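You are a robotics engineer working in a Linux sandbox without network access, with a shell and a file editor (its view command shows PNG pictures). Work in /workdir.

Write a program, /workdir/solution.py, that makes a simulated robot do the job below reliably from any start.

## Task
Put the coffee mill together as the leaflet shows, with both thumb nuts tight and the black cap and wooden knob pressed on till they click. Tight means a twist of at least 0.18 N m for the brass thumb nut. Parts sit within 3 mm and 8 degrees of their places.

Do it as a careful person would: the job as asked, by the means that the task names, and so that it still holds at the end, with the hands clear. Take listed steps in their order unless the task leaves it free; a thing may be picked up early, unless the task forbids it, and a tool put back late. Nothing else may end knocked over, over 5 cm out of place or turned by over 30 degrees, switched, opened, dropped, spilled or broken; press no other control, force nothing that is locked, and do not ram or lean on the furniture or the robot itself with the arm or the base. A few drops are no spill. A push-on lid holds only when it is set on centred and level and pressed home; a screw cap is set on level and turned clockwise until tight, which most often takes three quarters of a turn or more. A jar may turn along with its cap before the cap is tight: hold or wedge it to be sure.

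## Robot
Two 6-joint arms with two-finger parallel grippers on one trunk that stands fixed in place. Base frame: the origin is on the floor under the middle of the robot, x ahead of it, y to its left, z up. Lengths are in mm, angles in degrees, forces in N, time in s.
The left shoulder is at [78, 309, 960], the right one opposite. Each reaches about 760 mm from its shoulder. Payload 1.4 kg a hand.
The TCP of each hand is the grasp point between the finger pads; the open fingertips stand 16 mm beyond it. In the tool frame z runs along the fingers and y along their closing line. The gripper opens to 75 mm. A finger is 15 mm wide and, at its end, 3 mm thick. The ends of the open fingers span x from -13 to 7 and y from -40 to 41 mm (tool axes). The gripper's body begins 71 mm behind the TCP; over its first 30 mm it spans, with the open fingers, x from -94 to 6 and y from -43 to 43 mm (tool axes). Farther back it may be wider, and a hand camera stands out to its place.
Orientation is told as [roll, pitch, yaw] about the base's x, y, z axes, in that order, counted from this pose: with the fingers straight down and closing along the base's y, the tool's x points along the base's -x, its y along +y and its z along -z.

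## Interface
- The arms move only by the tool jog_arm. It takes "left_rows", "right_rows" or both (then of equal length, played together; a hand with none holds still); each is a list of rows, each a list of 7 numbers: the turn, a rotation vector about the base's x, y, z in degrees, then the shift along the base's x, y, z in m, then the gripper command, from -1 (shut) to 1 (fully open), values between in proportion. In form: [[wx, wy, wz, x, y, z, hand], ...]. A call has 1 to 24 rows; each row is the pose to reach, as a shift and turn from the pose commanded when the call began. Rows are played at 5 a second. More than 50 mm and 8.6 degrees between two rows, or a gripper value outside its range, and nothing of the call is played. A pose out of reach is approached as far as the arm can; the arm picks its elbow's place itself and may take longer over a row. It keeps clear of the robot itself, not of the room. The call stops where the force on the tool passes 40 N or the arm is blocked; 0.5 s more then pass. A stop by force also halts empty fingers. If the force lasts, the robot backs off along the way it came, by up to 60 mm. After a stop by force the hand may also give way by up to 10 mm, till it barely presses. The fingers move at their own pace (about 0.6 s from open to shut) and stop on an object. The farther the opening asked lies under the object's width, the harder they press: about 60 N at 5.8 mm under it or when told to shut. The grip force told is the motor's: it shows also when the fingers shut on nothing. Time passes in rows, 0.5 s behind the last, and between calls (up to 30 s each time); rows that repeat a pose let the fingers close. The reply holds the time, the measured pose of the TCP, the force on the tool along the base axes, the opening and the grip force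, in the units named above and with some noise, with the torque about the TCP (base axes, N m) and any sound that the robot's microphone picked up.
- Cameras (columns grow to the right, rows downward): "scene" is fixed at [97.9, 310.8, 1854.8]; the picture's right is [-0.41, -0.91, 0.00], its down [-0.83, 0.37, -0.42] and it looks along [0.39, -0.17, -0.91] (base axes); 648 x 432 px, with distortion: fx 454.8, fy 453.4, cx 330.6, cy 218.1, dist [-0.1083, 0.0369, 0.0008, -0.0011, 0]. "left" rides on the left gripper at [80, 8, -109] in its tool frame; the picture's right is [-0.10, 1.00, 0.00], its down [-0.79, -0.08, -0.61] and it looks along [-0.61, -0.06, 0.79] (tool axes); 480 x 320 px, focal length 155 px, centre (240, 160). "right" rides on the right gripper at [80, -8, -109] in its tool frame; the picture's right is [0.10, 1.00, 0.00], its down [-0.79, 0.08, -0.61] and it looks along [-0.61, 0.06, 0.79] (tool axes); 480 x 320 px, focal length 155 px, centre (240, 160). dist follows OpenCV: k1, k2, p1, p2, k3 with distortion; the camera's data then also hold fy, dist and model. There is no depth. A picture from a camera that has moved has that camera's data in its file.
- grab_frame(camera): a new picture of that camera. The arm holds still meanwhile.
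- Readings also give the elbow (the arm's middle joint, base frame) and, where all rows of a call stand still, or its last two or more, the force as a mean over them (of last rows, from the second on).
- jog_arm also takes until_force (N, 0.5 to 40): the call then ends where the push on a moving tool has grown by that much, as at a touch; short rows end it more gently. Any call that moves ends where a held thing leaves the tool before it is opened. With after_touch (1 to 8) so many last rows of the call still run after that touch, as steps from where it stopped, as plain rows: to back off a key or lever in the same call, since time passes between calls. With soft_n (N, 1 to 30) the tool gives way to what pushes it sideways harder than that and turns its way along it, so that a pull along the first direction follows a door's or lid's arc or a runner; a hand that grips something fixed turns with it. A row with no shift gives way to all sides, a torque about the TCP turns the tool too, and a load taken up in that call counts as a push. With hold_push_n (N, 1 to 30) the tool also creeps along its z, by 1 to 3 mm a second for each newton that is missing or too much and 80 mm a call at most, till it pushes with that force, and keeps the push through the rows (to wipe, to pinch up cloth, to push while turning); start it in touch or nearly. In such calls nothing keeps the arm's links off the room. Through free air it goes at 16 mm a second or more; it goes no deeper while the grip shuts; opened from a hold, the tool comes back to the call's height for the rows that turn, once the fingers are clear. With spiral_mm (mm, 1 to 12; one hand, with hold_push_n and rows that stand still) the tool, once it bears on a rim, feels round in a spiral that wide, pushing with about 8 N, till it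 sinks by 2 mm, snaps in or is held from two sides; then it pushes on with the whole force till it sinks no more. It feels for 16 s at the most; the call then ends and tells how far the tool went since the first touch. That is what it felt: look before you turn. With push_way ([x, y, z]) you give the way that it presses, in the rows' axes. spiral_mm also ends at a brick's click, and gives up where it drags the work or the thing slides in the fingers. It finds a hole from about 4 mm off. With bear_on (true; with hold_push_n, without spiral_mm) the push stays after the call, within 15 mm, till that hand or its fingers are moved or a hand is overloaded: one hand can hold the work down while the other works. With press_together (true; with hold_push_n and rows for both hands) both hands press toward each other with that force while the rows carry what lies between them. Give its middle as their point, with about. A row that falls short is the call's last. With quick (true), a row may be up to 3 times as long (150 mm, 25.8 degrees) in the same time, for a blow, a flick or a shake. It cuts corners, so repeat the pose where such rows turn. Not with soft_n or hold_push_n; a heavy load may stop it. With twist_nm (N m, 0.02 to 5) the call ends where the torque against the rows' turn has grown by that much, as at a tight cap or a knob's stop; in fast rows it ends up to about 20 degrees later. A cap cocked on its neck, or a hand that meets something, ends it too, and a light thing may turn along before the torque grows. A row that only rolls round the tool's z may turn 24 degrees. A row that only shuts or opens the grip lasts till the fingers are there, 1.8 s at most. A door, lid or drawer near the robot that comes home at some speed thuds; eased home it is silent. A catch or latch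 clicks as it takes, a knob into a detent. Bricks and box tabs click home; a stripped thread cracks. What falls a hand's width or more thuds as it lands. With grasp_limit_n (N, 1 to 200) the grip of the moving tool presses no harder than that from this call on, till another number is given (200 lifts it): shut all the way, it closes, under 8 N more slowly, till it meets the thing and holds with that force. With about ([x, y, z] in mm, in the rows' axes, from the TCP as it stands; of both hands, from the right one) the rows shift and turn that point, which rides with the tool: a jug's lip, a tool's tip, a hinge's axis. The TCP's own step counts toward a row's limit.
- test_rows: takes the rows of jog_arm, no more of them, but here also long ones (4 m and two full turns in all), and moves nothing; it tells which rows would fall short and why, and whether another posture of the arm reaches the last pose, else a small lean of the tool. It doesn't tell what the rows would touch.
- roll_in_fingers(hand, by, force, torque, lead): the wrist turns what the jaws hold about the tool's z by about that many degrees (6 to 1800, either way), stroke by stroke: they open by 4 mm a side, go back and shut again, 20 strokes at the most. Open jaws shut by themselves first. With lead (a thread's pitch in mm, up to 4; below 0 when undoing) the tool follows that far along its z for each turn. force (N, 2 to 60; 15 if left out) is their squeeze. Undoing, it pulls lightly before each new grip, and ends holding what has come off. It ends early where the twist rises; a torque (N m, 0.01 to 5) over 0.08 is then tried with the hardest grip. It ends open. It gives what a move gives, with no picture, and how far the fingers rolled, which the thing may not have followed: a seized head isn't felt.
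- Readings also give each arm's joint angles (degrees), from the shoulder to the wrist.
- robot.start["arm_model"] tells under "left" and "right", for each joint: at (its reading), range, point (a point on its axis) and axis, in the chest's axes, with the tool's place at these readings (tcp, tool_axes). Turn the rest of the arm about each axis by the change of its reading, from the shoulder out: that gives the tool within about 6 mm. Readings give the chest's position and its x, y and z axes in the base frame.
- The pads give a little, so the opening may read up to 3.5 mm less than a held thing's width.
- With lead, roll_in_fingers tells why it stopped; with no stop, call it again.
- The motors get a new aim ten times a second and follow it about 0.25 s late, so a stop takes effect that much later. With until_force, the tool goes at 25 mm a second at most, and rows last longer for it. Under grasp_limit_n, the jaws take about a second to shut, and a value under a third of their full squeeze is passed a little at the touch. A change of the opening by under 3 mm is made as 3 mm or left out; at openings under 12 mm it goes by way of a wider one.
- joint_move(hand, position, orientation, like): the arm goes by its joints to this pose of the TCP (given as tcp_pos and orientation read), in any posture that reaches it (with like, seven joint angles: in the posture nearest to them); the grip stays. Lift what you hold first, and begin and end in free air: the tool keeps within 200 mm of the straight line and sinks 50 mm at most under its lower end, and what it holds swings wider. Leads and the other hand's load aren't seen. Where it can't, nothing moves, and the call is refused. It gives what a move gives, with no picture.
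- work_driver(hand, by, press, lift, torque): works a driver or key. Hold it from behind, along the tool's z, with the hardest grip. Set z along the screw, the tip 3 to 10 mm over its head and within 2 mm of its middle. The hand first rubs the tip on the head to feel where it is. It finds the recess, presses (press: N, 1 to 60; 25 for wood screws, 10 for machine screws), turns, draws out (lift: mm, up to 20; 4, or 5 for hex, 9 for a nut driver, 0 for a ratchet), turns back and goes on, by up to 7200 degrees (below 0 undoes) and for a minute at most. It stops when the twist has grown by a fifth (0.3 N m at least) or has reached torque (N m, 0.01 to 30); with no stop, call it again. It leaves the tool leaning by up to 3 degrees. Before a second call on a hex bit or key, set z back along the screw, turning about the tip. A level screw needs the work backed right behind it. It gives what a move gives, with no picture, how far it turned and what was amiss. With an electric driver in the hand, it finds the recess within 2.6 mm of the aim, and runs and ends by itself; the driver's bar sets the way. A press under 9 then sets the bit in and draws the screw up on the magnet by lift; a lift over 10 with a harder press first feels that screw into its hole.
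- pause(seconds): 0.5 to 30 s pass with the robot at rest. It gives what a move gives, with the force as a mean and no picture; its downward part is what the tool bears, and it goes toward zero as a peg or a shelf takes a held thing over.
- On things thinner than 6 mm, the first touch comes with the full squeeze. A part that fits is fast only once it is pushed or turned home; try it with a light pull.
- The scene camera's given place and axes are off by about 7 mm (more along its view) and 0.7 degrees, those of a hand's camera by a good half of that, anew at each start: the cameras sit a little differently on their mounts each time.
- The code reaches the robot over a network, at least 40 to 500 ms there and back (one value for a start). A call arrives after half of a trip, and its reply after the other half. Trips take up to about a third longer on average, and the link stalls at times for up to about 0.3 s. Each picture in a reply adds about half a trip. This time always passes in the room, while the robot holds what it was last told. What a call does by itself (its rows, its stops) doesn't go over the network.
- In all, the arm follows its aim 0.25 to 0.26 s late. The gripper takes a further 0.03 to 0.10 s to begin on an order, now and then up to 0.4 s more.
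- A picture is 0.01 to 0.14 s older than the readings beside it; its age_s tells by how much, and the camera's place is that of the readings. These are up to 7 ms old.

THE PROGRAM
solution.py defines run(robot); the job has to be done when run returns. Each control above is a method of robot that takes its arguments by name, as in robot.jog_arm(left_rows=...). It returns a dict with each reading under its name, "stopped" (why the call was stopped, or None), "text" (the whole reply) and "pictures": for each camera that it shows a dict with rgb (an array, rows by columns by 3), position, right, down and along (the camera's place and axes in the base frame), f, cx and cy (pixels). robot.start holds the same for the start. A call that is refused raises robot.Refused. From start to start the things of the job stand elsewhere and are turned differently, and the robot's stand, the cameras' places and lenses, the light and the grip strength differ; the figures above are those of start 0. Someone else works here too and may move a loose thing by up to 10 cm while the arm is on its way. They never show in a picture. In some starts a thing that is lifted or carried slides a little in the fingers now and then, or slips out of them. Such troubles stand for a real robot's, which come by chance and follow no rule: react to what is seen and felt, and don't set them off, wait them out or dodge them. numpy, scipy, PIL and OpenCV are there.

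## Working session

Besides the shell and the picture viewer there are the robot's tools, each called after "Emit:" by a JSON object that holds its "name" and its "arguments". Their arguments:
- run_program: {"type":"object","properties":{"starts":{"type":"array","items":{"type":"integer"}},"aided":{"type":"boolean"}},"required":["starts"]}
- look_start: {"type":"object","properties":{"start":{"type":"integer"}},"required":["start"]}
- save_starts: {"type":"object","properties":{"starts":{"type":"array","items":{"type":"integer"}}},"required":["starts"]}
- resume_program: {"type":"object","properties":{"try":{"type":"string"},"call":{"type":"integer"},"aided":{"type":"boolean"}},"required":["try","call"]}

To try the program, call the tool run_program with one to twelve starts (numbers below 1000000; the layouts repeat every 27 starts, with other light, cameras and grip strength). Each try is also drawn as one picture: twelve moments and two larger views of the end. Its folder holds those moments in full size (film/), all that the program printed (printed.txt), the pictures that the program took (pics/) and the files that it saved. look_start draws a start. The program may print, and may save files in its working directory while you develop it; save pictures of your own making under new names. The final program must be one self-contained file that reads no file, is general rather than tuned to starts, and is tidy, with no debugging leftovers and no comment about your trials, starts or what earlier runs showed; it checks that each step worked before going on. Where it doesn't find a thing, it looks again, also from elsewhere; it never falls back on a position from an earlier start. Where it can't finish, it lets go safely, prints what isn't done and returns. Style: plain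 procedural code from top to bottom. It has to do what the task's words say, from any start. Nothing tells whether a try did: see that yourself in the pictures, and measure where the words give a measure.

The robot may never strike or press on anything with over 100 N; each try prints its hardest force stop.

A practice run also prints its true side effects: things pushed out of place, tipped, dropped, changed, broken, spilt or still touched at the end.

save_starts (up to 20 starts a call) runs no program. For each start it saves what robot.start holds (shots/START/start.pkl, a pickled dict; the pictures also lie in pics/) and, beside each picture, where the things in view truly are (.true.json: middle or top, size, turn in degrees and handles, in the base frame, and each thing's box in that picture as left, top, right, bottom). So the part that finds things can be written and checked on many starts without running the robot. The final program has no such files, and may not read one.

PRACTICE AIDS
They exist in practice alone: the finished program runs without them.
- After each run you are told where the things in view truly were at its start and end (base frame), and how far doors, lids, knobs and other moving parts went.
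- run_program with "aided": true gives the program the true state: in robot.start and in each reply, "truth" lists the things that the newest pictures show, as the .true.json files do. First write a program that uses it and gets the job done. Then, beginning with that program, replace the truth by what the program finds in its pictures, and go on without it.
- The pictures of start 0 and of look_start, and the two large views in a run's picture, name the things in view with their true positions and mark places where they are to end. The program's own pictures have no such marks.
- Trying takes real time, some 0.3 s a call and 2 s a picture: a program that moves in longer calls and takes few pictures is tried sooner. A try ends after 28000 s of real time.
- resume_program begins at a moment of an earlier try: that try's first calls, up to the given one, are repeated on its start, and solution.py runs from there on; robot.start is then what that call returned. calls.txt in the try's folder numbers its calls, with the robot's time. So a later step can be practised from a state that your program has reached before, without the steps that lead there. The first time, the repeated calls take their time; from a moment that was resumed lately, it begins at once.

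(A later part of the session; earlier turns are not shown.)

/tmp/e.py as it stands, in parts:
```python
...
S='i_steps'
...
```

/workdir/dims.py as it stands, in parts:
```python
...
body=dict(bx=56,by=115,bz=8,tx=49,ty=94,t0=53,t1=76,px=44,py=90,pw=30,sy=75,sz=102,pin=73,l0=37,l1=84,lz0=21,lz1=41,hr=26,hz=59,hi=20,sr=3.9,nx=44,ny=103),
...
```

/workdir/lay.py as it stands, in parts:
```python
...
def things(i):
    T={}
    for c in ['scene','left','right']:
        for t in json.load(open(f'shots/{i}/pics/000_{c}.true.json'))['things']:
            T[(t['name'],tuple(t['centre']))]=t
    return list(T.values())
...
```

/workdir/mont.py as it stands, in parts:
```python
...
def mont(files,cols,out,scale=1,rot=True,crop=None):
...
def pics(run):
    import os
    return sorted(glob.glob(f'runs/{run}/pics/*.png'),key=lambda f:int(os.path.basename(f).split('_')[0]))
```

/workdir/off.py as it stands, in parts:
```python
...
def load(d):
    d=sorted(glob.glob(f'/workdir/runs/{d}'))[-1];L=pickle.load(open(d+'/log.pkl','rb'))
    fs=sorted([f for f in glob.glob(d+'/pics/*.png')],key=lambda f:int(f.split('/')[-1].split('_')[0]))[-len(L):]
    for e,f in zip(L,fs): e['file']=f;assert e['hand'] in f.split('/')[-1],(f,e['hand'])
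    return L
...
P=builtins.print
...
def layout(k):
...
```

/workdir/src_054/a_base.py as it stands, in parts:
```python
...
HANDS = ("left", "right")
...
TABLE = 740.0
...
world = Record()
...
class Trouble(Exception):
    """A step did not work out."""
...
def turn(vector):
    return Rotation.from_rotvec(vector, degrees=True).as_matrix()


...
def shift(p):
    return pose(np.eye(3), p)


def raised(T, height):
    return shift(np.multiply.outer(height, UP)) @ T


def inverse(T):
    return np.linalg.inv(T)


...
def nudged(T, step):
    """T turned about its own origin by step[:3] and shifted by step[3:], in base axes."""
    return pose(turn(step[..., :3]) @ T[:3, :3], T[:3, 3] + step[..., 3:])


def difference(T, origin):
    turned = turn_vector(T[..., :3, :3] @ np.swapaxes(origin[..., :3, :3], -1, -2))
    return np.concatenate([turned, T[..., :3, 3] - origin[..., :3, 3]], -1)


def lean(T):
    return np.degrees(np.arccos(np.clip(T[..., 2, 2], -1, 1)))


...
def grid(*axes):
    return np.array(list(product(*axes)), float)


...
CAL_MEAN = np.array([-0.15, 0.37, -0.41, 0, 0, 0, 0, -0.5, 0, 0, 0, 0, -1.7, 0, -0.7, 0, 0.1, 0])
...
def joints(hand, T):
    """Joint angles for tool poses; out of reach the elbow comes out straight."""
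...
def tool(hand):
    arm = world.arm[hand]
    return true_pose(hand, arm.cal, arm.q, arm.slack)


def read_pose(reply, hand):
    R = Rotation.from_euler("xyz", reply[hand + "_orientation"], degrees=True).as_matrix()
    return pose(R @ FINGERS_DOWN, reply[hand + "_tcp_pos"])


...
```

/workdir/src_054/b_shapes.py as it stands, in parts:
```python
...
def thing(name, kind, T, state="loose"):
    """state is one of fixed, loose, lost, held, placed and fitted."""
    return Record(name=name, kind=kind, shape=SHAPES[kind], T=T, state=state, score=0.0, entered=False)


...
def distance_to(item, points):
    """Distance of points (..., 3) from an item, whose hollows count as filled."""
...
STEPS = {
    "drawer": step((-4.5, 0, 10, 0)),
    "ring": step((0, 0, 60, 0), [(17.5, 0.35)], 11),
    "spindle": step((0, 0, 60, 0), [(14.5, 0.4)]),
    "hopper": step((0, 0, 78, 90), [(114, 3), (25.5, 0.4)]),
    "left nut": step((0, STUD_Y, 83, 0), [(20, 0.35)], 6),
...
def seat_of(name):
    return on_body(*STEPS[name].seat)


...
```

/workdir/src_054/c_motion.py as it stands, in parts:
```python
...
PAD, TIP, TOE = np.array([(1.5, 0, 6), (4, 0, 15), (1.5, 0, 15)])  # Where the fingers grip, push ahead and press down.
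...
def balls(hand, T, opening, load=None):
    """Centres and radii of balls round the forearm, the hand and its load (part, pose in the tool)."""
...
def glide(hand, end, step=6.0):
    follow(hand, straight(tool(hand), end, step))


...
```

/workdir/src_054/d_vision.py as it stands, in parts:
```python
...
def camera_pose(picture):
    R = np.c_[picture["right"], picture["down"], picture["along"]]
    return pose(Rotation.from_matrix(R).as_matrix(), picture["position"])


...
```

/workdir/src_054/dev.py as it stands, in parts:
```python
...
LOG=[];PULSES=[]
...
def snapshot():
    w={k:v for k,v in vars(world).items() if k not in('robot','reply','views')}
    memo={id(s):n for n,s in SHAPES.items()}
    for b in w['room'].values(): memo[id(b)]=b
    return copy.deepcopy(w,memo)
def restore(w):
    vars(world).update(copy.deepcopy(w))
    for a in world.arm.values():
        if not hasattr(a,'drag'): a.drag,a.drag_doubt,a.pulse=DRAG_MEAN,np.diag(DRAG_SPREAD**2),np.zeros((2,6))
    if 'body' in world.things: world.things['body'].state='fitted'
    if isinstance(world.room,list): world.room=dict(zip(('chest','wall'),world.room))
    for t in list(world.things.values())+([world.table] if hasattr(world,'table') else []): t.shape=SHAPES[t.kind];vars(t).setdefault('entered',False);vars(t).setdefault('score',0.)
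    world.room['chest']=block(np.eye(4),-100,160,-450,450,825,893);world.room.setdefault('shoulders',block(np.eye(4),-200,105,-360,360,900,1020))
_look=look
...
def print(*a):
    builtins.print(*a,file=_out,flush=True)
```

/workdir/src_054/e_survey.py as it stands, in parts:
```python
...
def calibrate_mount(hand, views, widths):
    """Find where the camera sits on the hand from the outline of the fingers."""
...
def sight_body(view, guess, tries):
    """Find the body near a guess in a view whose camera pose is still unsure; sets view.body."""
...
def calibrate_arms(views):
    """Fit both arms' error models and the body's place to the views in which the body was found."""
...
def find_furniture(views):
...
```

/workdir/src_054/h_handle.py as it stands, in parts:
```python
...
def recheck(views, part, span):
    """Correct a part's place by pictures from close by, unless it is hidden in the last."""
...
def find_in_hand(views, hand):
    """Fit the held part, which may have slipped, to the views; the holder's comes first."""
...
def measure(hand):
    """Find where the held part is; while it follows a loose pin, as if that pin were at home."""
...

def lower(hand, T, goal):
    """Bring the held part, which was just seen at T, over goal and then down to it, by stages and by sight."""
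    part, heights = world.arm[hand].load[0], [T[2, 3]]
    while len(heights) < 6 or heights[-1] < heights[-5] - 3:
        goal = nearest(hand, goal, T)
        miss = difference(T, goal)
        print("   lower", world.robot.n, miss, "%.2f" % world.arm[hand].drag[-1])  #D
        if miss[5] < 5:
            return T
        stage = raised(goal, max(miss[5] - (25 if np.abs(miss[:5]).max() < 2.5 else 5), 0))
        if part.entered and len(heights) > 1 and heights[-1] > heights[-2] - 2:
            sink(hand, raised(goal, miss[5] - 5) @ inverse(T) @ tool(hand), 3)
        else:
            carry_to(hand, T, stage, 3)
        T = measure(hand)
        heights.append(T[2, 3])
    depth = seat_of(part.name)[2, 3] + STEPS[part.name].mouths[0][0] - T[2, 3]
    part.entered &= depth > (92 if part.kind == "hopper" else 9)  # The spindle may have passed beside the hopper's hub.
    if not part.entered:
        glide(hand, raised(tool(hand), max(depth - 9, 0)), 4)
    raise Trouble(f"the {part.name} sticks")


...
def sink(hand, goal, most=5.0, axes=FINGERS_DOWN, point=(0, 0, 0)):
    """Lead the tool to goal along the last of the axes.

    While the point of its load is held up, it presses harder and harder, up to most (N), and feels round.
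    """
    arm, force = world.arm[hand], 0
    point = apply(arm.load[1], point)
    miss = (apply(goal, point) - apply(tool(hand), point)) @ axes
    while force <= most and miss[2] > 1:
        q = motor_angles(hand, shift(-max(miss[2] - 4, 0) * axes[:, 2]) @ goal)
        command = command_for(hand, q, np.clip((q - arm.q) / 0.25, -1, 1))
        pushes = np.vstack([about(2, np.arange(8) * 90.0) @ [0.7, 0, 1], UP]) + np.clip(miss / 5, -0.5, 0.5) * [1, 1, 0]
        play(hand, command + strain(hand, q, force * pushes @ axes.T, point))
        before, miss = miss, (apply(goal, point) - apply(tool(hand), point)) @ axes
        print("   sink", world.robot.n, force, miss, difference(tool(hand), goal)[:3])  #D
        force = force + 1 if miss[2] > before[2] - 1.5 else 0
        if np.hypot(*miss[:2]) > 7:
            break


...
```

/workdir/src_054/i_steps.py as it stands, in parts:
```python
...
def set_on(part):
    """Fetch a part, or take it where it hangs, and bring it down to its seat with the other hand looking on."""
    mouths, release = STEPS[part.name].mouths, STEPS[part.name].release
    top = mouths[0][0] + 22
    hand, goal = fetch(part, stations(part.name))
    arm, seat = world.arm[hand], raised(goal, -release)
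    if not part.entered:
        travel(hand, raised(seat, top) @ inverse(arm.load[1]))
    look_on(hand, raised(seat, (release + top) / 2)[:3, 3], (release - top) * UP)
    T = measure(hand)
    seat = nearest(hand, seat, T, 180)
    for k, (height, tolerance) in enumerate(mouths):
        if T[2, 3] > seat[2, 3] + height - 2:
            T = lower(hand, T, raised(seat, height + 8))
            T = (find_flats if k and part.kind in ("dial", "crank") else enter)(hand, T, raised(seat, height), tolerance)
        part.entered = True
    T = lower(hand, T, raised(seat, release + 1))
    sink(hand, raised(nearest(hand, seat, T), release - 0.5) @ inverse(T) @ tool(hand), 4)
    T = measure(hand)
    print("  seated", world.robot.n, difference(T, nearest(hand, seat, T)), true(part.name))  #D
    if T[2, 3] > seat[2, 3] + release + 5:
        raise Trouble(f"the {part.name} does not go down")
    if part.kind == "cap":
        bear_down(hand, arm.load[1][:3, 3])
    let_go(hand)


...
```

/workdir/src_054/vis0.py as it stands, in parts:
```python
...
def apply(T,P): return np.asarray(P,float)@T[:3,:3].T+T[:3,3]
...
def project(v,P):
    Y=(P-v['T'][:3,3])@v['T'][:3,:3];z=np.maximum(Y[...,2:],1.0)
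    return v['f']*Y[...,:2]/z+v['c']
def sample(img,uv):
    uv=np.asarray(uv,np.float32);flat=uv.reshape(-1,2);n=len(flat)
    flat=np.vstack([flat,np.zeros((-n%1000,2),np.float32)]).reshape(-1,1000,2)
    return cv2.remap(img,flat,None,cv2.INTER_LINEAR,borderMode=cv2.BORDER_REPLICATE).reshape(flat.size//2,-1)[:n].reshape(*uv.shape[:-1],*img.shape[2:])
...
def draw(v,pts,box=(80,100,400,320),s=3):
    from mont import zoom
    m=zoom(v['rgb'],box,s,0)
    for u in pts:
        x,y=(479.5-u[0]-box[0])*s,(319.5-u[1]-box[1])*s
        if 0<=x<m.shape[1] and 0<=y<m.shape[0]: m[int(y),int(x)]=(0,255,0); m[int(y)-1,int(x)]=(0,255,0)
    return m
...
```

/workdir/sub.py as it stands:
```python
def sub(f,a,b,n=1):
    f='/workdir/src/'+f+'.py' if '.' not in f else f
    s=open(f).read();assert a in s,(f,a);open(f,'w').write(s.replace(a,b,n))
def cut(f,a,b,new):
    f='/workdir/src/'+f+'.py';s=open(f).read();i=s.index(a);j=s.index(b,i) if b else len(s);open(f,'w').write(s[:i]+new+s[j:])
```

```bash
cd /workdir && grep -l "cap does not go down" runs/*/printed.txt; grep -h "does not go down" runs/04[5-9]*/printed.txt runs/05*/printed.txt | cut -c1-100; ls runs/054_start228/pics | grep png | sort -n | head -32 | tr '\n' ' '; cat > refin.py <<'E'
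# offline calibration for a final-build run: python refin.py 054_start228
from off import *
import json,off
from mont import pics
num=lambda f:int(f.split('/')[-1].split('_')[0])
F={}
def use(run):
    F.clear();F.update({num(f):f for f in pics(run)})
def lk(n,width=None):
    f=F[n];h='left' if 'left' in f else 'right'
    p=json.load(open(f[:-3]+'json'));p['rgb']=cv2.imread(f)[:,:,::-1].copy();world.robot.pic=p
    a=world.arm[h];a.q=joints(h,camera_pose(p)@inverse(a.told_mount));a.slack=np.zeros(6)
    if width is not None: a.width=width
    v=off._look(h);v.rgb=p['rgb'];LOG.append({});v.i=len(LOG)-1;return v
if __name__=='__main__':
    run=sys.argv[1];use(run);k=int(run.split('start')[1])%27
    for s in range(k,223,27):
        try:
            layout(s); world.things['body']; P('layout',s); break
        except Exception as e: pass
    B=world.things['body'].T;P(B[:3,3])
    st=pickle.load(open(f"shots/{run.split('start')[1]}/start.pkl",'rb'))
    for h in HANDS:
        a=world.arm[h];a.cal=CAL_MEAN;a.told_mount=a.mount=inverse(read_pose(st,h))@camera_pose(st['pictures'][h])
    V=[];N=[n for n in F if n>0 and 'scene' not in F[n]]
    calls=[l.split() for l in open(f'runs/{run}/calls.txt') if l[0].isdigit()]
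    N=[int(a) for a in sys.argv[2:]] or N
    for h,ns in (('left',N[:3]),('right',N[3:6])):
        vs=[lk(n,w) for n,w in zip(ns,(75,30,60))];calibrate_mount(h,vs,(75,30,60))
        vs=[lk(n,w) for n,w in zip(ns,(75,30,60))]
        px = project(vs[1], grid(np.arange(330, 560, 12), np.arange(-300, 400, 12), [TABLE]))
        world.arm[h].table_tone = np.median(sample(vs[1].tone, px[sample(vs[1].mask, px) == 0]), 0)
        keep=world.things;world.things={}
        for v in vs:
            for o in grid((0,-30,30),(0,-30,30),[0]):
                sight_body(v,shift(o)@B,30)
                if v.body and v.body.score>0.45: break
            P(h,v.body and v.body.score)
        world.things=keep
        V+=vs
    world.things={k:world.things[k] for k in('body','leaflet')}
    calibrate_arms(V)
    for n in N[6:24]:
        V.append(lk(n));sight_body(V[-1],world.things['body'].T,12);calibrate_arms(V);P(n,V[-1].body and round(V[-1].body.score,2),end='; ')
    P(world.things['body'].T[:3,3]);find_furniture(V)
    pickle.dump(snapshot(),open(f'v/w{run}.pkl','wb'))
E
```

```text
runs/052_start205/printed.txt
runs/054_start228/printed.txt
Trouble: the lid does not go down
Trouble: the lid does not go down
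Trouble: the cap does not go down
Trouble: the knob does not go down
Trouble: the cap does not go down
000_left.png 000_right.png 000_scene.png 009_left.png 011_left.png 014_left.png 018_right.png 020_right.png 023_right.png 025_left.png 030_left.png 036_left.png 040_left.png 043_left.png 047_left.png 051_left.png 054_left.png 056_left.png 059_right.png 061_right.png 065_right.png 068_right.png 070_right.png 073_right.png 075_right.png 079_right.png 083_right.png 089_right.png 091_right.png 093_right.png 100_right.png 102_right.png 
```

Emit:
{"name": "save_starts", "arguments": {"starts": [228,224,226]}}

```text
shots/228: start.pkl, pics/000_scene.true.json, pics/000_right.true.json, pics/000_left.true.json
shots/224: start.pkl, pics/000_scene.true.json, pics/000_right.true.json, pics/000_left.true.json
shots/226: start.pkl, pics/000_scene.true.json, pics/000_right.true.json, pics/000_left.true.json
```

```bash
cd /workdir && python refin.py 054_start228 2>&1 | tail -12; cat runs/052_start205/printed.txt; grep -n "#D" src/h_handle.py | cut -c1-220
```

```text
layout 12
[507.4   -9.36 740.  ]
left 0.6221505283338774
left 0.5722986397853594
left 0.5747847300198657
right 0.6112193787250539
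right 0.598802952053081
right 0.5967578859427112
25 0.61; 30 0.57; 36 0.6; 40 0.53; 43 0.51; 47 0.54; 51 0.55; 54 0.6; 56 0.54; 59 0.64; 61 0.6; 65 0.66; 68 0.6; 70 0.61; 73 0.55; 75 0.56; 79 0.61; 83 0.64; [507.5   -9.96 740.  ]
Trouble: the drawer is not home
Trouble: the right arm was stopped: stopped in row 5 (right hand): the held thing left the tool; the commanded pose is now the measured one
Trouble: the cap does not go down
Trouble: the cap is not seen at its place
The mill is put together.
6:        print("   recheck hidden")  #D
15:    print("   recheck %.2f %d" % (seen.score, seen.seen), difference(T, part.T)[2:])  #D
16:    LOG[views[-1].i]["items"] = [copy.copy(seen)]  #D
44:    print("   in hand %.2f %.2f %d" % (first, best.score, best.seen), difference(inverse(T) @ best.T, arm.load[1]), "arm", difference(T, tool(hand))[3:], np.array([getattr(v,"score",0) for v in views]))  #D
45:    for v in views: LOG[v.i]["items"], LOG[v.i]["T"] = [copy.copy(best)], v.T  #D
77:                print("   watch", np.r_[azimuth[k], heading(point - eye), elevation[k], distance[k], skew[k], tilt[k]])  #D
105:    print("  examine", part.name, len(views), np.array([o.score for o in options]), "propped %.2f %.0f" % (propped.score, lean(propped.T)), (middle_of(best) - middle)[:2], [v.i for v in views], true(part.name))  #D
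108:    for v in views: LOG[v.i]["items"] = [copy.copy(part)]  #D
128:    print("   settled", difference(tool(hand), part.T @ move.grasp))  #D
135:    print("   width", arm.width, world.reply[hand + "_gripper_force"])  #D
187:    print("   down", difference(part.T, spot))  #D
200:    print(" away", part.name, move.hand, move.info)  #D
238:        print(" away push", part.name, hand, apply(inverse(world.things["body"].T), middle)[:2], "%.2f" % ease(hand, paths, 20).max(), joints(hand, path[0]).round())  #D
257:        print(" plan", part.name, move.hand, move.direct, move.info, joints(move.hand, part.T @ move.grasp).round())  #D
285:    print("   in hand guide %.2f %d" % (best.score, best.seen), difference(best.T, seat_of(leader.name)))  #D
302:        print("   blind %.2f" % seen.score, difference(seen.T, before))  #D
336:        print("   lower", world.robot.n, miss, "%.2f" % world.arm[hand].drag[-1])  #D
357:        print("   line", world.robot.n, miss)  #D
381:        print("   aim", world.robot.n, miss, "%.1f" % np.abs(gauge @ miss).max())  #D
413:        print("   sink", world.robot.n, force, miss, difference(tool(hand), goal)[:3])  #D
433:        print("   bear", force, difference(tool(hand) @ shift(point), start @ shift(point)), world.reply[hand + "_wrist_force"])  #D
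438:    print("  borne", force, world.heard)  #D
445:    print("   path", HANDS[k], merit.max(), joints(HANDS[k], paths[best, 0]))  #D
```

```bash
cd /workdir && cat > re228.py <<'E'
from refin import *
use('054_start228');restore(pickle.load(open('v/w054_start228.pkl','rb')))
for n in list(STEPS)[:-2]: world.things[n]=thing(n,n.split()[-1],seat_of(n),'fitted')
cap=world.things['cap']=thing('cap','cap',shift([304,375,740]))
world.arm['left'].load=None;world.arm['right'].load=None
lk(1403,75)
vs=[]
for n,span in((1391,12),(1393,9),(1395,5)):
    vs.append(lk(n,41.6));recheck(vs,cap,span)
T=tool('left');P(cap.T[:3,3],T[:3,3],lean(T))
cap.T=shift(apply(T,PAD)-[0,0,15.5]);cap.state='held';world.arm['left'].load=(cap,inverse(T)@cap.T)
find_in_hand([lk(1400,24.5)],'left')
ims=[]
for a in (1405,1408,1413,1419,1422,1425):
    lk(a+1,75);lk(a,24.5);cap.T=tool('left')@world.arm['left'].load[1]
    cap.entered=a>1419
    got={}
    def look_(h):
        got[h]=lk(a if h=='left' else a+1);return got[h]
    off.look=look_
    T=measure('left');P(a,difference(T,seat_of('cap')).round(1),round(cap.score,2))
    for h in HANDS: ims.append(draw(got[h],[cap,world.things['crank']],6,around=cap.T[:3,3],pad=30)[::-1,::-1].copy())
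mont(ims,4,'v/a.png',rot=False)
E
python re228.py
```

```text
   recheck 0.66 36 [-0.07 11.7   4.53 -0.13]
   recheck 0.60 37 [0.03 0.6  0.54 0.14]
   recheck 0.63 39 [ 0.21  0.41 -0.11  0.29]
[316.71 379.96 740.3 ] [314.69 376.52 763.39] 145.14453923863408
   in hand 0.68 0.68 22 [-0.07  0.03  0.1  -1.23 -0.11  0.05] arm [0. 0. 0.] [0]
   in hand 0.65 0.65 31 [ 0.2   1.98 -0.05  0.69  0.06 -0.96] arm [ 1.88 -0.35  0.3 ] [0.47 0.51]
   in hand guide 0.57 220 [ 2.21 -0.3  -0.67  0.65  0.11  0.07]
1405 [ -1.7   1.6 -95.8  -1.2  -0.8  37.1] 0.65
   in hand 0.65 0.65 34 [ 0.1   0.06  0.01  0.11  0.03 -0.16] arm [ 0.91 -2.21 -0.73] [0.54 0.53]
   in hand guide 0.54 221 [ 2.4  -0.17 -0.61  0.65  0.04  0.12]
1408 [ -1.6   0.9 -95.9   0.   -1.3  21.9] 0.65
   in hand 0.66 0.66 31 [ 0.11  0.81  0.   -0.   -0.02  0.08] arm [ 0.92 -1.27 -0.21] [0.54 0.52]
   in hand guide 0.56 219 [ 2.44 -0.14 -0.32  0.5   0.05  0.07]
1413 [ -1.    2.2 -97.    0.3  -0.1  21.3] 0.66
   in hand 0.63 0.63 32 [ 0.03 -0.34  0.07 -0.22 -0.04  0.41] arm [ 0.42 -2.06  0.45] [0.54 0.52]
   in hand guide 0.55 214 [ 2.04 -0.87 -0.1   0.07 -0.11 -0.11]
1419 [ -1.3   0.5 -97.2  -0.4   0.    9.4] 0.63
   in hand 0.46 0.57 37 [-0.38 -5.67  0.23  1.3  -0.26  1.86] arm [ 0.89 -1.19 -1.02] [0.54 0.53]
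   in hand guide 0.58 197 [ 1.9  -0.58 -0.54  0.4  -0.07  0.01]
1422 [  1.7  -6.9 -97.    1.2  -1.5   1.1] 0.57
   in hand 0.41 0.55 29 [ 0.13  8.97 -0.05 -1.    0.11 -2.09] arm [ 0.57 -2.21  0.86] [0.54 0.52]
   in hand guide 0.57 225 [ 2.03 -0.68 -0.02  0.01  0.03 -0.05]
1425 [ -3.3   7.  -97.3   7.1  -7.2  12.8] 0.55
```

View /workdir/v/a.png

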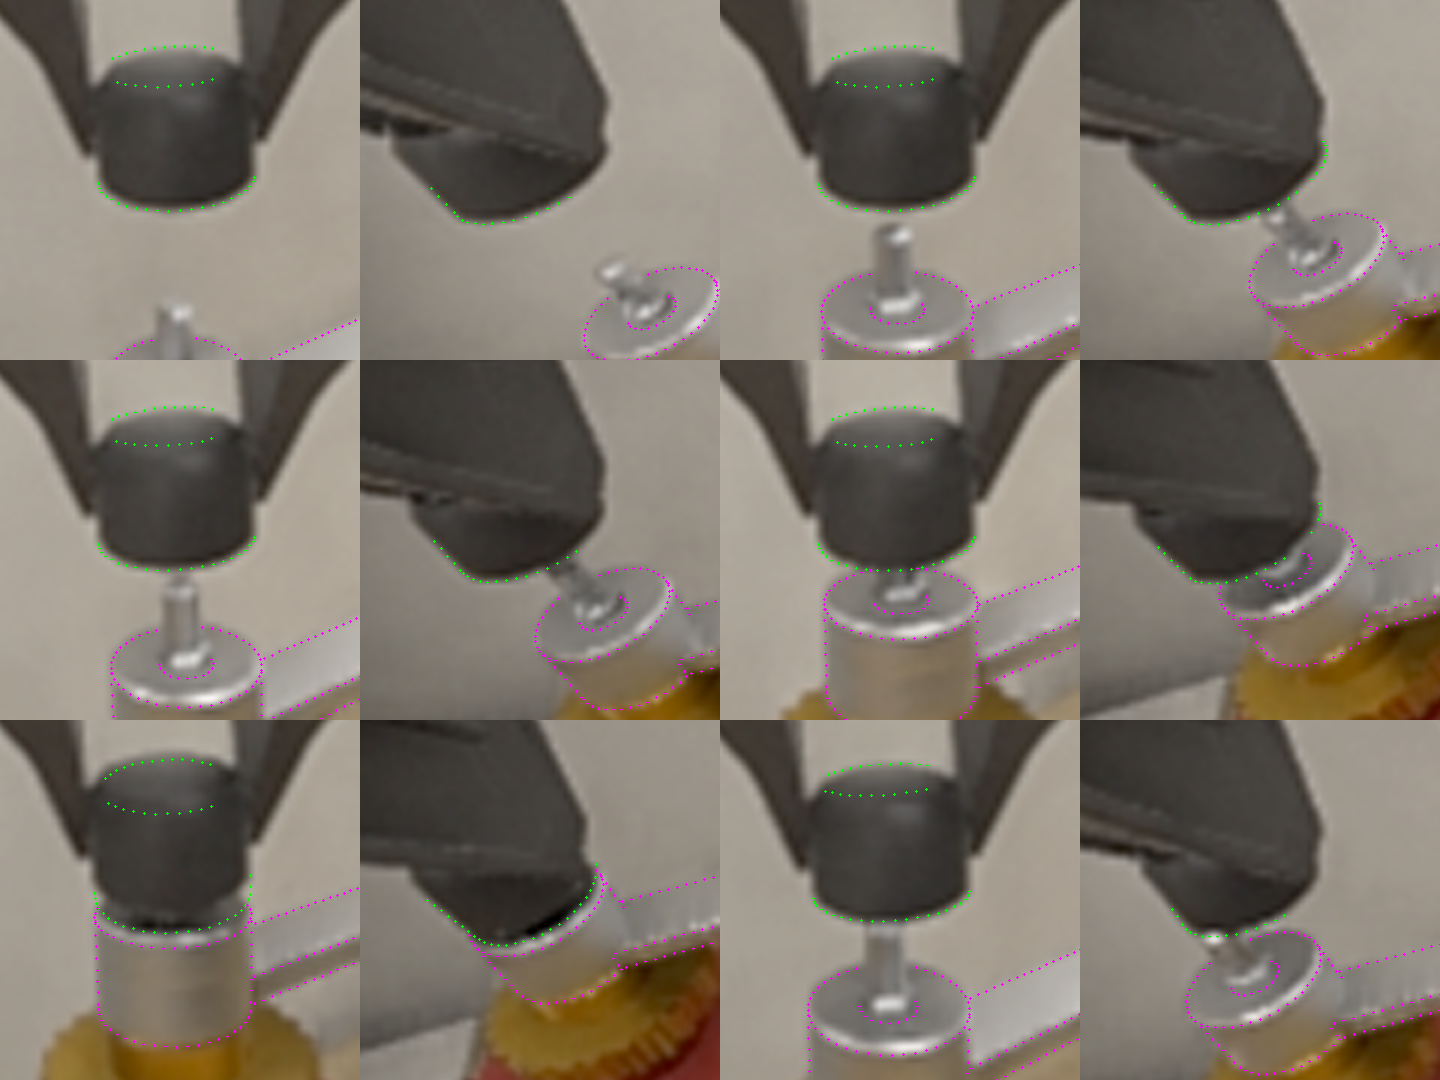

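```bash
cd /workdir && grep -n "#D" src/i_steps.py | cut -c1-200; python - <<'E'
import re,glob,numpy as np
R=[]
for f in glob.glob('runs/05[013]_start*/printed.txt')+glob.glob('runs/04[89]_start*/printed.txt'):
    aim=None;sinks=[]
    for l in open(f):
        w=l.split()
        if not w: continue
        v=[np.array(x.split(),float) for x in re.findall(r'\[([-\d\. e]+)\]',l)] if w[0] in('aim','sink','entered','enter') else None
        if w[0]=='aim': aim=v[0];sinks=[]
        elif w[0]=='sink': sinks.append((int(w[2]),v[0]))
        elif w[0].startswith('enter') and aim is not None:
            R.append((np.hypot(*aim[:2]),len(sinks),max([s[0] for s in sinks]+[0]),np.hypot(*sinks[0][1][:2]) if sinks else 0,sinks[-1][1][2] if sinks else 0));aim=None
R=np.array(R);print(len(R))
for a,b in((0,.7),(.7,1.4),(1.4,2),(2,2.6),(2.6,9)):
    m=(R[:,0]>=a)&(R[:,0]<b);print(a,b,m.sum(),R[m,1:].mean(0).round(2),(R[m,4]>3).mean().round(2))
E
```

```text
27:        print("  drawer", world.robot.n, difference(T, on_body(0, 0, 0)))  #D
32:            print("  drawer", world.robot.n, difference(T, on_body(0, 0, 0)))  #D
48:    for v in views: LOG[v.i]["items"], LOG[v.i]["T"] = [copy.copy(drawer)], v.T  #D
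49:    print(" push %.2f" % scores.max(), gaps[scores.argmax()], true("drawer"))  #D
83:        print("  enter", world.robot.n, difference(T, nearest(hand, mouth, T)), true(world.arm[hand].load[0].name))  #D
110:        print("  flats", world.robot.n, first, "%.0f" % room[first:first + 41].min(), piece[-1], difference(T, resting))  #D
135:    print("  seated", world.robot.n, difference(T, nearest(hand, seat, T)), true(part.name))  #D
159:    for v in views: LOG[v.i]["items"], LOG[v.i]["T"] = [copy.copy(part)], v.T  #D
160:    print(" INSPECT", part.name, "%.2f %d %.1f" % (part.score, part.seen, lean(part.T)), difference(part.T, seat)[3:], true(part.name))  #D
206:    print("  pinched", world.arm[hand].width, world.reply[hand + "_gripper_force"], world.heard, difference(tool(hand), goal), difference(crank.T, seat_of("crank")))  #D
244:            print("  stroke", count, len(stroke), world.robot.n, "%.2f %.2f" % (nut.score, height), np.array(twists[-3:]))  #D
253:                print("  tight", count, world.robot.n, height, np.array(twists[-6:]), np.median(twists))  #D
0Traceback (most recent call last):
  File "<stdin>", line 15, in <module>
IndexError: too many indices for array: array is 1-dimensional, but 2 were indexed
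```

```bash
cd /workdir && cat g.sh; ls runs/053_start212 | head -20
```

```text
#!/bin/bash
grep -v "${3:-recheck\|settled}" /workdir/runs/$1/out.txt | sed 's/  */ /g;s/ arm \[.*//;s/\[ /[/g;s/\.0,/,/g' | cut -c1-${W:-140} | sed -n "$2"; echo
calls.txt
film
film.png
forces.pkl
log.pkl
out.txt
pics
printed.txt
pulses.pkl
solution.py
w_bush.pkl
w_cap.pkl
w_clear.pkl
w_crank.pkl
w_dial.pkl
w_drawer.pkl
w_hopper.pkl
w_knob.pkl
w_leftn.pkl
w_lid.pkl
```

```bash
cd /workdir && python - <<'E'
import re,glob,numpy as np
R=[];S={}
def vec(l): return [np.array(x.split(),float) for x in re.findall(r'\[([-\d\. e]+)\]',l)]
for f in glob.glob('runs/05[013]_start*/out.txt')+glob.glob('runs/04[89]_start*/out.txt'):
    aim=None;sinks=[];low=None
    for l in open(f):
        w=l.split()
        if not w: continue
        if w[0]=='aim': aim=vec(l)[0];sinks=[]
        elif w[0]=='lower': low=vec(l)[0];sinks=[]
        elif w[0]=='sink': sinks.append((int(w[2]),vec(l)[0]))
        elif w[0]=='enter' and aim is not None:
            v=vec(l)[0]
            R.append((np.hypot(*aim[:2]),len(sinks),max([s[0] for s in sinks]+[0]),np.hypot(*sinks[0][1][:2]) if sinks else 0,v[5]>-2 or np.hypot(*v[3:5])>4.5));aim=None
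        elif w[0]=='seated': seated=(low,len(sinks),vec(l)[0])
        elif w[0]=='INSPECT' and low is not None: S.setdefault(w[1],[]).append(seated);low=None
R=np.array(R);print(len(R))
for a,b in((0,.7),(.7,1.4),(1.4,2),(2,2.6),(2.6,9)):
    m=(R[:,0]>=a)&(R[:,0]<b);print(a,b,m.sum(),R[m,1:].mean(0).round(2))
for k,v in S.items():
    t=np.array([np.hypot(*x[0][:2]) for x in v]);print(k,len(v),'tilt before',np.percentile(t,[50,80,95,100]).round(1),'z before',np.percentile([x[0][5] for x in v],[5,50,95]).round(1),'z after',np.percentile([x[2][5] for x in v],[5,50,95,100]).round(1),'tilt after',np.percentile([np.hypot(*x[2][:2]) for x in v],[50,95]).round(1))
E
```

```text
882
0 0.7 273 [1.68 0.61 0.78 0.04]
0.7 1.4 432 [1.69 0.59 0.98 0.07]
1.4 2 115 [1.66 0.71 1.22 0.09]
2 2.6 34 [1.41 0.68 1.14 0.09]
2.6 9 28 [1.36 0.54 1.17 0.04]
ring 54 tilt before [0.5 0.8 1.5 5.7] z before [-2.6  0.1  1.9] z after [ 9.3 10.6 12.  12.3] tilt after [0.3 1. ]
spindle 53 tilt before [0.3 0.4 0.7 1.3] z before [-1.   0.4  3.1] z after [-0.2  0.3  0.6  0.7] tilt after [0.3 0.6]
hopper 52 tilt before [0.4 0.7 0.8 0.9] z before [-0.9  0.8  2.8] z after [-0.7 -0.2  0.5  0.6] tilt after [0.2 0.4]
left 52 tilt before [0.4 0.8 1.3 3.2] z before [-1.5  0.7  4.4] z after [5.3 5.8 6.4 6.6] tilt after [0.4 1.4]
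right 52 tilt before [0.3 0.6 1.  1.4] z before [-1.3  0.5  3.7] z after [5.6 6.  6.4 7.4] tilt after [0.4 1.2]
bush 52 tilt before [0.5 1.  1.4 3.4] z before [-2.4 -1.8 -0.8] z after [7.  7.8 8.7 9.1] tilt after [0.6 1.7]
lid 52 tilt before [0.6 1.1 1.4 1.5] z before [-1.   1.1  4.4] z after [-0.3  0.1  0.7  1. ] tilt after [0.5 1.1]
dial 52 tilt before [0.5 0.7 1.  1.4] z before [-0.9  1.1  3.6] z after [-0.4  0.   0.5  0.7] tilt after [0.4 0.8]
crank 52 tilt before [0.4 0.6 0.9 1.8] z before [-0.3  3.4  4.8] z after [-0.2  0.2  1.1  5.2] tilt after [0.3 0.8]
cap 52 tilt before [0.7 1.8 4.5 8.2] z before [-0.6  1.6  4.7] z after [-0.4  2.   2.8  3.1] tilt after [0.9 4.1]
knob 52 tilt before [1.  1.7 2.7 3.4] z before [-3.4  2.4  4.7] z after [-1.2  4.1  8.8  9. ] tilt after [0.9 2.5]
```

```bash
cd /workdir && python - <<'E'
from sub import *
sub('h_handle','''    depth = seat_of(part.name)[2, 3] + STEPS[part.name].mouths[0][0] - T[2, 3]
    part.entered &= depth > (92 if part.kind == "hopper" else 9)  # The spindle may have passed beside the hopper's hub.
    if not part.entered:
        glide(hand, raised(tool(hand), max(depth - 9, 0)), 4)
    raise Trouble(f"the {part.name} sticks")
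''','''    raise sticking(hand, T)
''')
sub('h_handle','''def lower(hand, T, goal):''','''def sticking(hand, T):
    """The trouble of a held part that gets no farther than T; it is drawn off unless it would stay there by itself."""
    part = world.arm[hand].load[0]
    depth = seat_of(part.name)[2, 3] + STEPS[part.name].mouths[0][0] - T[2, 3]
    part.entered &= depth > (92 if part.kind == "hopper" else 9)  # The spindle may have passed beside the hopper's hub.
    if not part.entered:
        glide(hand, raised(tool(hand), max(depth - 9, 0)), 4)
    return Trouble(f"the {part.name} sticks")


def lower(hand, T, goal):''')
sub('i_steps','''raise Trouble(f"the {part.name} does not go down")''','''raise sticking(hand, T)''')
sub('h_handle','''    """Lead the tool to goal along the last of the axes.
''','''    """Lead the tool to goal along the last of the axes, turning it little, as the wrist lags in a sudden turn.
''')
sub('h_handle','''    point = apply(arm.load[1], point)
    miss = (apply''','''    point = apply(arm.load[1], point)
    turned = difference(goal, tool(hand)) * [1, 1, 1, 0, 0, 0]
    goal = nudged(goal @ shift(point), np.clip(turned, -1.5, 1.5) - turned) @ shift(-point)
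    miss = (apply''')
E
python - <<'E'
from mont import *
f=pics('054_start226')
print(' '.join(x.split('/')[-1][:-4].replace('_left','L').replace('_right','R') for x in f))
E
```

```text
000_scene 000L 000R 009L 012L 014L 018R 021R 023R 026L 029L 031L 034L 036L 040L 044L 047L 050L 054R 058R 064R 068R 070R 073R 075R 079R 081R 088R 090R 092R 097R 101R 109R 111R 113R 118R 122R 130R 132R 134R 138R 142L 144R 145L 147R 148L 151R 152L 161R 162L 164R 165L 168R 169L 175R 179L 186L 187R 193R 196R 198R 211R 215L 217R 218L 220R 221L 223R 224L 226R 227L 231R 232L 234R 235L 241R 242L 245R 246L 250L 251R 256L 258L 260L 264L 267R 270L 271R 273L 274R 276L 277R 288L 289R 291L 292R 294L 295R 299L 300R 305L 306R 309L 310R 313L 314R 316L 317R 319L 320R 322L 323R 327L 328R 332R 334R 336R 340R 344L 346R 347L 349R 350L 352R 353L 356R 357L 360R 361L 363R 364L 366R 367L 369R 370L 372R 373L 375R 376L 378R 379L 389R 390L 399R 400L 403R 404L 406R 407L 410R 411L 415L 416R 420L 422L 424L 437L 440R 443L 444R 446L 447R 449L 450R 456L 457R 459L 460R 463L 464R 466L 467R 471L 472R 474L 475R 477L 478R 482L 483R 488L 505L 521L 538L 555L 572L 588L 605L 622L 639L 683L 743L 802L 823R 825R 827R 832R 835L 837R 838L 840R 841L 843R 844L 846R 847L 857R 858L 861R 862L 865R 866L 868R 869L 872R 873L 877L 878R 882R 905R 925R 943R 959R 978R 998R 1022R 1081R 1160R 1187L 1189L 1191L 1202L 1205R 1207L 1208R 1211L 1212R 1214L 1215R 1217L 1218R 1221L 1222R 1225L 1226R 1229L 1230R 1232L 1233R 1236L 1237R 1240L 1241R 1243L 1244R 1248L 1249R 1252L 1253R 1260L 1261R 1262L 1263R 1267L 1268R 1271L 1294L 1295R 1298L 1300L 1302L 1315L 1318R 1320L 1321R 1323L 1324R 1328L 1329R 1331L 1332R 1334L 1335R 1339L 1340R 1343L 1344R 1346L 1347R 1349L 1350R 1354L 1355R 1359R 1362R 1364R 1376L 1378L 1380L 1382L 1384R 1387R 1389R 1392R 1396L 1398L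 1400L 1402L 1404L 1406L 1408L 1410L 1414R 1416R 1418R 1431L 1433L 1435L 1437L 1439R 1442R 1444R 1447R 1450L 1452L 1454L 1456L 1458L 1460L 1462L 1464L 1468R 1470R 1472R 1476R 1479L 1481R 1482L 1484R 1485L 1487R 1488L 1490R 1491L 1493R 1494L 1497R 1498L 1502R 1503L 1505R 1506L 1509R 1510L 1514R 1515L 1520R 1521L 1523R 1524L 1527R 1528L 1532L 1533R 1536R 1538R 1540R 1548R 1552L 1555R 1556L 1558R 1559L 1561R 1562L 1573R 1574L 1585R 1586L 1588R 1589L 1601R 1602L 1606R 1607L 1614R 1615L 1620R 1621L 1623R 1624L 1631R 1632L 1637R 1638L 1642L 1643R 1647L 1649L 1651L 1655L 1658R 1660L 1661R 1663L 1664R 1667L 1668R 1679L 1680R 1682L 1683R 1686L 1687R 1689L 1690R 1693L 1694R 1700L 1701R 1713L 1714R 1717R 1719R 1721R 1734R 1738L 1741R 1742L 1744R 1745L 1747R 1748L 1759R 1760L 1771R 1772L 1774R 1775L 1780R 1781L 1793R 1794L 1796R 1797L 1799R 1800L 1809R 1810L 1812R 1813L 1817R 1818L 1822L 1823R 1827L 1831L 1836L 1853L 1856L 1857R
```

```bash
cd /workdir && python - <<'E'
from mont import *
F={int(x.split('/')[-1].split('_')[0]):x for x in pics('054_start226')}
mont([F[n] for n in (1359,1362,1364,1376,1404,1414,1416,1418,1458,1468,1470,1472)],4,'v/a.png',1.2,crop=(90,20,390,240))
E
```

```text
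(no output)
```

View /workdir/v/a.png

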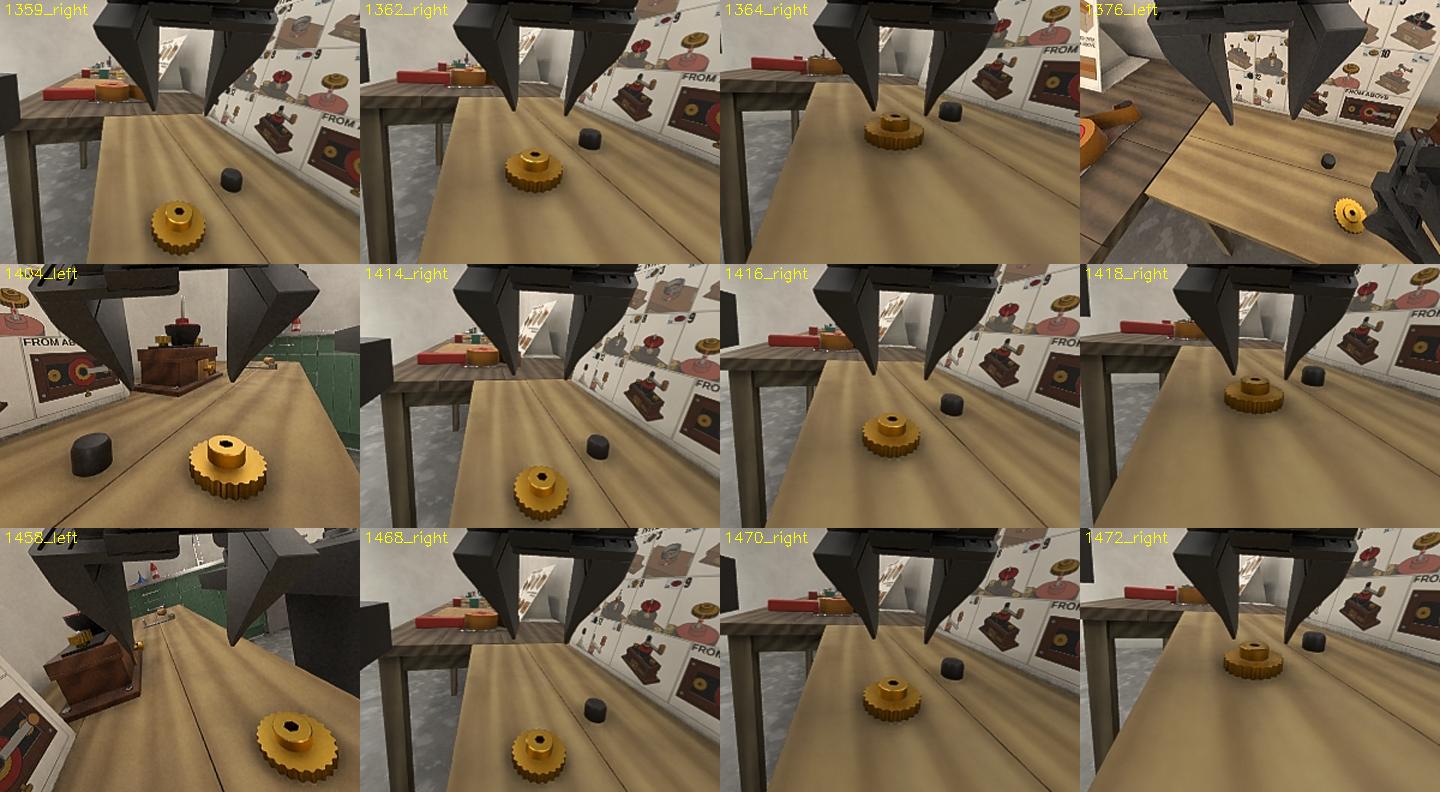

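```bash
cd /workdir && python refin.py 054_start226 2>&1 | tail -1; cat > re226.py <<'E'
from refin import *
use('054_start226');restore(pickle.load(open('v/w054_start226.pkl','rb')))
for n in list(STEPS)[:-4]: world.things[n]=thing(n,n.split()[-1],seat_of(n),'fitted')
for h in HANDS: world.arm[h].load=None
for ns in ((1359,1362,1364),(1414,1416,1418),(1468,1470,1472)):
    d=thing('dial','dial',shift([331,275,740]));vs=[]
    for n,span in zip(ns,(12,9,5)):
        vs.append(lk(n,39.8));recheck(vs,d,span);T=tool('right')
        ce,r=balls('right',T,40)
        g={k:(distance_to(t,ce)-r) for k,t in {**world.things,**world.room}.items()};g['table']=ce[:,2]-TABLE-r
        P(n,apply(T,PAD),d.T[:3,3],world.arm['right'].q,[(k,round(g[k].min()),g[k].argmin()) for k in sorted(g,key=lambda k:g[k].min())[:3]],len(r))
E
python re226.py; ls runs/054_start226/film
```

```text
26 0.68; 29 0.61; 31 0.6; 34 0.65; 36 0.57; 40 0.77; 44 0.65; 47 0.65; 50 0.65; 54 0.63; 58 0.65; 64 0.7; 68 0.63; 70 0.65; 73 0.57; 75 0.57; 79 0.58; 81 0.64; [504.32  30.55 740.  ]
   recheck 0.60 114 [-0.01 -2.33  1.49 -0.22]
1359 [324.95 282.12 853.88] [328.67 276.49 739.78] [63.6  63.52 41.55 34.85  3.72 -0.63] [('leaflet', 57, np.int64(64)), ('shoulders', 57, np.int64(52)), ('chest', 101, np.int64(69))] 75
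   recheck 0.61 97 [ 0.43  0.83 -0.37 -0.22]
1362 [332.07 278.21 799.92] [329.5  276.12 739.56] [62.9  65.12 51.28 22.7   3.84 -0.7 ] [('leaflet', 39, np.int64(64)), ('table', 59, np.int64(21)), ('shoulders', 61, np.int64(52))] 75
   recheck 0.60 93 [-2.9  -2.4   1.07 -0.07]
1364 [330.78 279.1  767.  ] [327.1  277.18 739.49] [63.31 68.53 52.06 18.76  2.8  -1.35] [('table', 26, np.int64(0)), ('shoulders', 56, np.int64(45)), ('leaflet', 64, np.int64(66))] 75
   recheck 0.58 115 [ 0.02 -1.44  1.28 -0.22]
1414 [323.87 283.12 854.02] [329.56 276.28 739.78] [63.13 63.81 40.99 35.16  6.66  2.06] [('leaflet', 54, np.int64(64)), ('shoulders', 57, np.int64(52)), ('chest', 107, np.int64(16))] 75
   recheck 0.60 98 [ 0.52  0.78 -0.4  -0.4 ]
1416 [335.06 278.2  800.23] [330.34 275.88 739.38] [62.25 65.87 49.61 23.9   6.12  2.16] [('shoulders', 56, np.int64(45)), ('table', 59, np.int64(0)), ('leaflet', 72, np.int64(67))] 75
   recheck 0.61 92 [-3.74 -2.76  1.48  0.19]
1418 [331.11 279.6  766.63] [327.58 277.36 739.57] [63.02 68.83 51.53 19.05  4.32  0.55] [('table', 25, np.int64(0)), ('shoulders', 58, np.int64(45)), ('leaflet', 62, np.int64(66))] 75
   recheck 0.58 114 [-0.44 -2.08  1.44 -0.15]
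1468 [324.63 281.31 854.44] [328.92 276.44 739.85] [63.07 63.1  42.31 34.5   6.35  1.9 ] [('leaflet', 55, np.int64(64)), ('shoulders', 56, np.int64(52)), ('chest', 107, np.int64(57))] 75
   recheck 0.59 98 [-0.43  1.24 -0.54 -0.47]
1470 [334.5  278.54 800.11] [330.16 275.9  739.38] [62.27 65.78 49.88 23.61  6.18  1.81] [('shoulders', 55, np.int64(45)), ('table', 59, np.int64(21)), ('leaflet', 72, np.int64(67))] 75
   recheck 0.60 92 [-9.61 -3.09  1.26  0.3 ]
1472 [331.37 279.73 767.95] [327.07 277.15 739.68] [62.81 68.56 51.89 18.73  5.28  1.35] [('table', 27, np.int64(0)), ('shoulders', 59, np.int64(45)), ('leaflet', 75, np.int64(71))] 75
00_0s.png
01_58s.png
02_121s.png
03_222s.png
04_357s.png
05_554s.png
06_900s.png
07_1108s.png
08_1370s.png
09_1687s.png
10_2074s.png
11_2517s.png
```

```bash
cd /workdir && python - <<'E'
from mont import *
f=pics('054_start224')
print(' '.join(x.split('/')[-1][:-4].replace('_left','L').replace('_right','R') for x in f[-230:]))
E
```

```text
1379R 1382L 1383R 1394L 1395R 1407L 1408R 1419L 1420R 1431L 1432R 1443L 1444R 1450L 1451R 1452L 1453R 1457L 1458R 1461R 1486L 1487R 1490R 1492R 1494R 1507R 1510L 1513R 1514L 1516R 1517L 1519R 1520L 1528R 1529L 1531R 1532L 1534R 1535L 1537R 1538L 1540R 1541L 1548R 1549L 1551R 1552L 1555R 1556L 1558R 1559L 1562R 1563L 1567L 1568R 1572L 1574L 1576L 1582L 1585R 1587L 1588R 1590L 1591R 1593L 1594R 1598L 1599R 1602L 1603R 1606L 1607R 1614L 1615R 1618L 1619R 1624L 1625R 1627L 1628R 1629L 1630R 1634L 1635R 1638R 1640R 1642R 1655R 1657R 1666L 1668L 1671L 1684L 1687R 1689L 1690R 1692L 1693R 1696L 1697R 1700L 1701R 1704L 1705R 1708L 1709R 1727L 1728R 1730L 1731R 1733L 1734R 1752L 1753R 1755L 1756R 1758L 1759R 1778L 1779R 1781L 1782R 1800L 1801R 1805L 1806R 1807L 1809L 1811L 1813L 1815R 1817R 1819R 1821R 1823L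 1825L 1827L 1829L 1832R 1834R 1836R 1838R 1840L 1844L 1846L 1849L 1852R 1854R 1856R 1858R 1860L 1862L 1864L 1866L 1868R 1870R 1873R 1875R 1877L 1878R 1880L 1882L 1884L 1893R 1895L 1896R 1898L 1899R 1903L 1904R 1908L 1909R 1913L 1915L 1917L 1930L 1933R 1935L 1936R 1938L 1939R 1941L 1942R 1950L 1951R 1955L 1956R 1959L 1960R 1962L 1963R 1969L 1970R 1984L 1985R 1989R 1991R 1993R 1999R 2003L 2005R 2006L 2008R 2009L 2011R 2012L 2020R 2021L 2026R 2027L 2030R 2031L 2033R 2034L 2039R 2040L 2043R 2044L 2046R 2047L 2050R 2051L 2055L 2056R 2060L 2064L 2067L 2084L 2087L 2088R
```

```bash
cd /workdir && python - <<'E'
from mont import *
F={int(x.split('/')[-1].split('_')[0]):x for x in pics('054_start224')}
mont([F[n] for n in (1708,1709,1727,1728,1752,1753,1800,1801,1805,1806,1877,1878,1884,1895,1903,1908)],4,'v/a.png',1.2,crop=(90,20,390,240))
E
```

```text
(no output)
```

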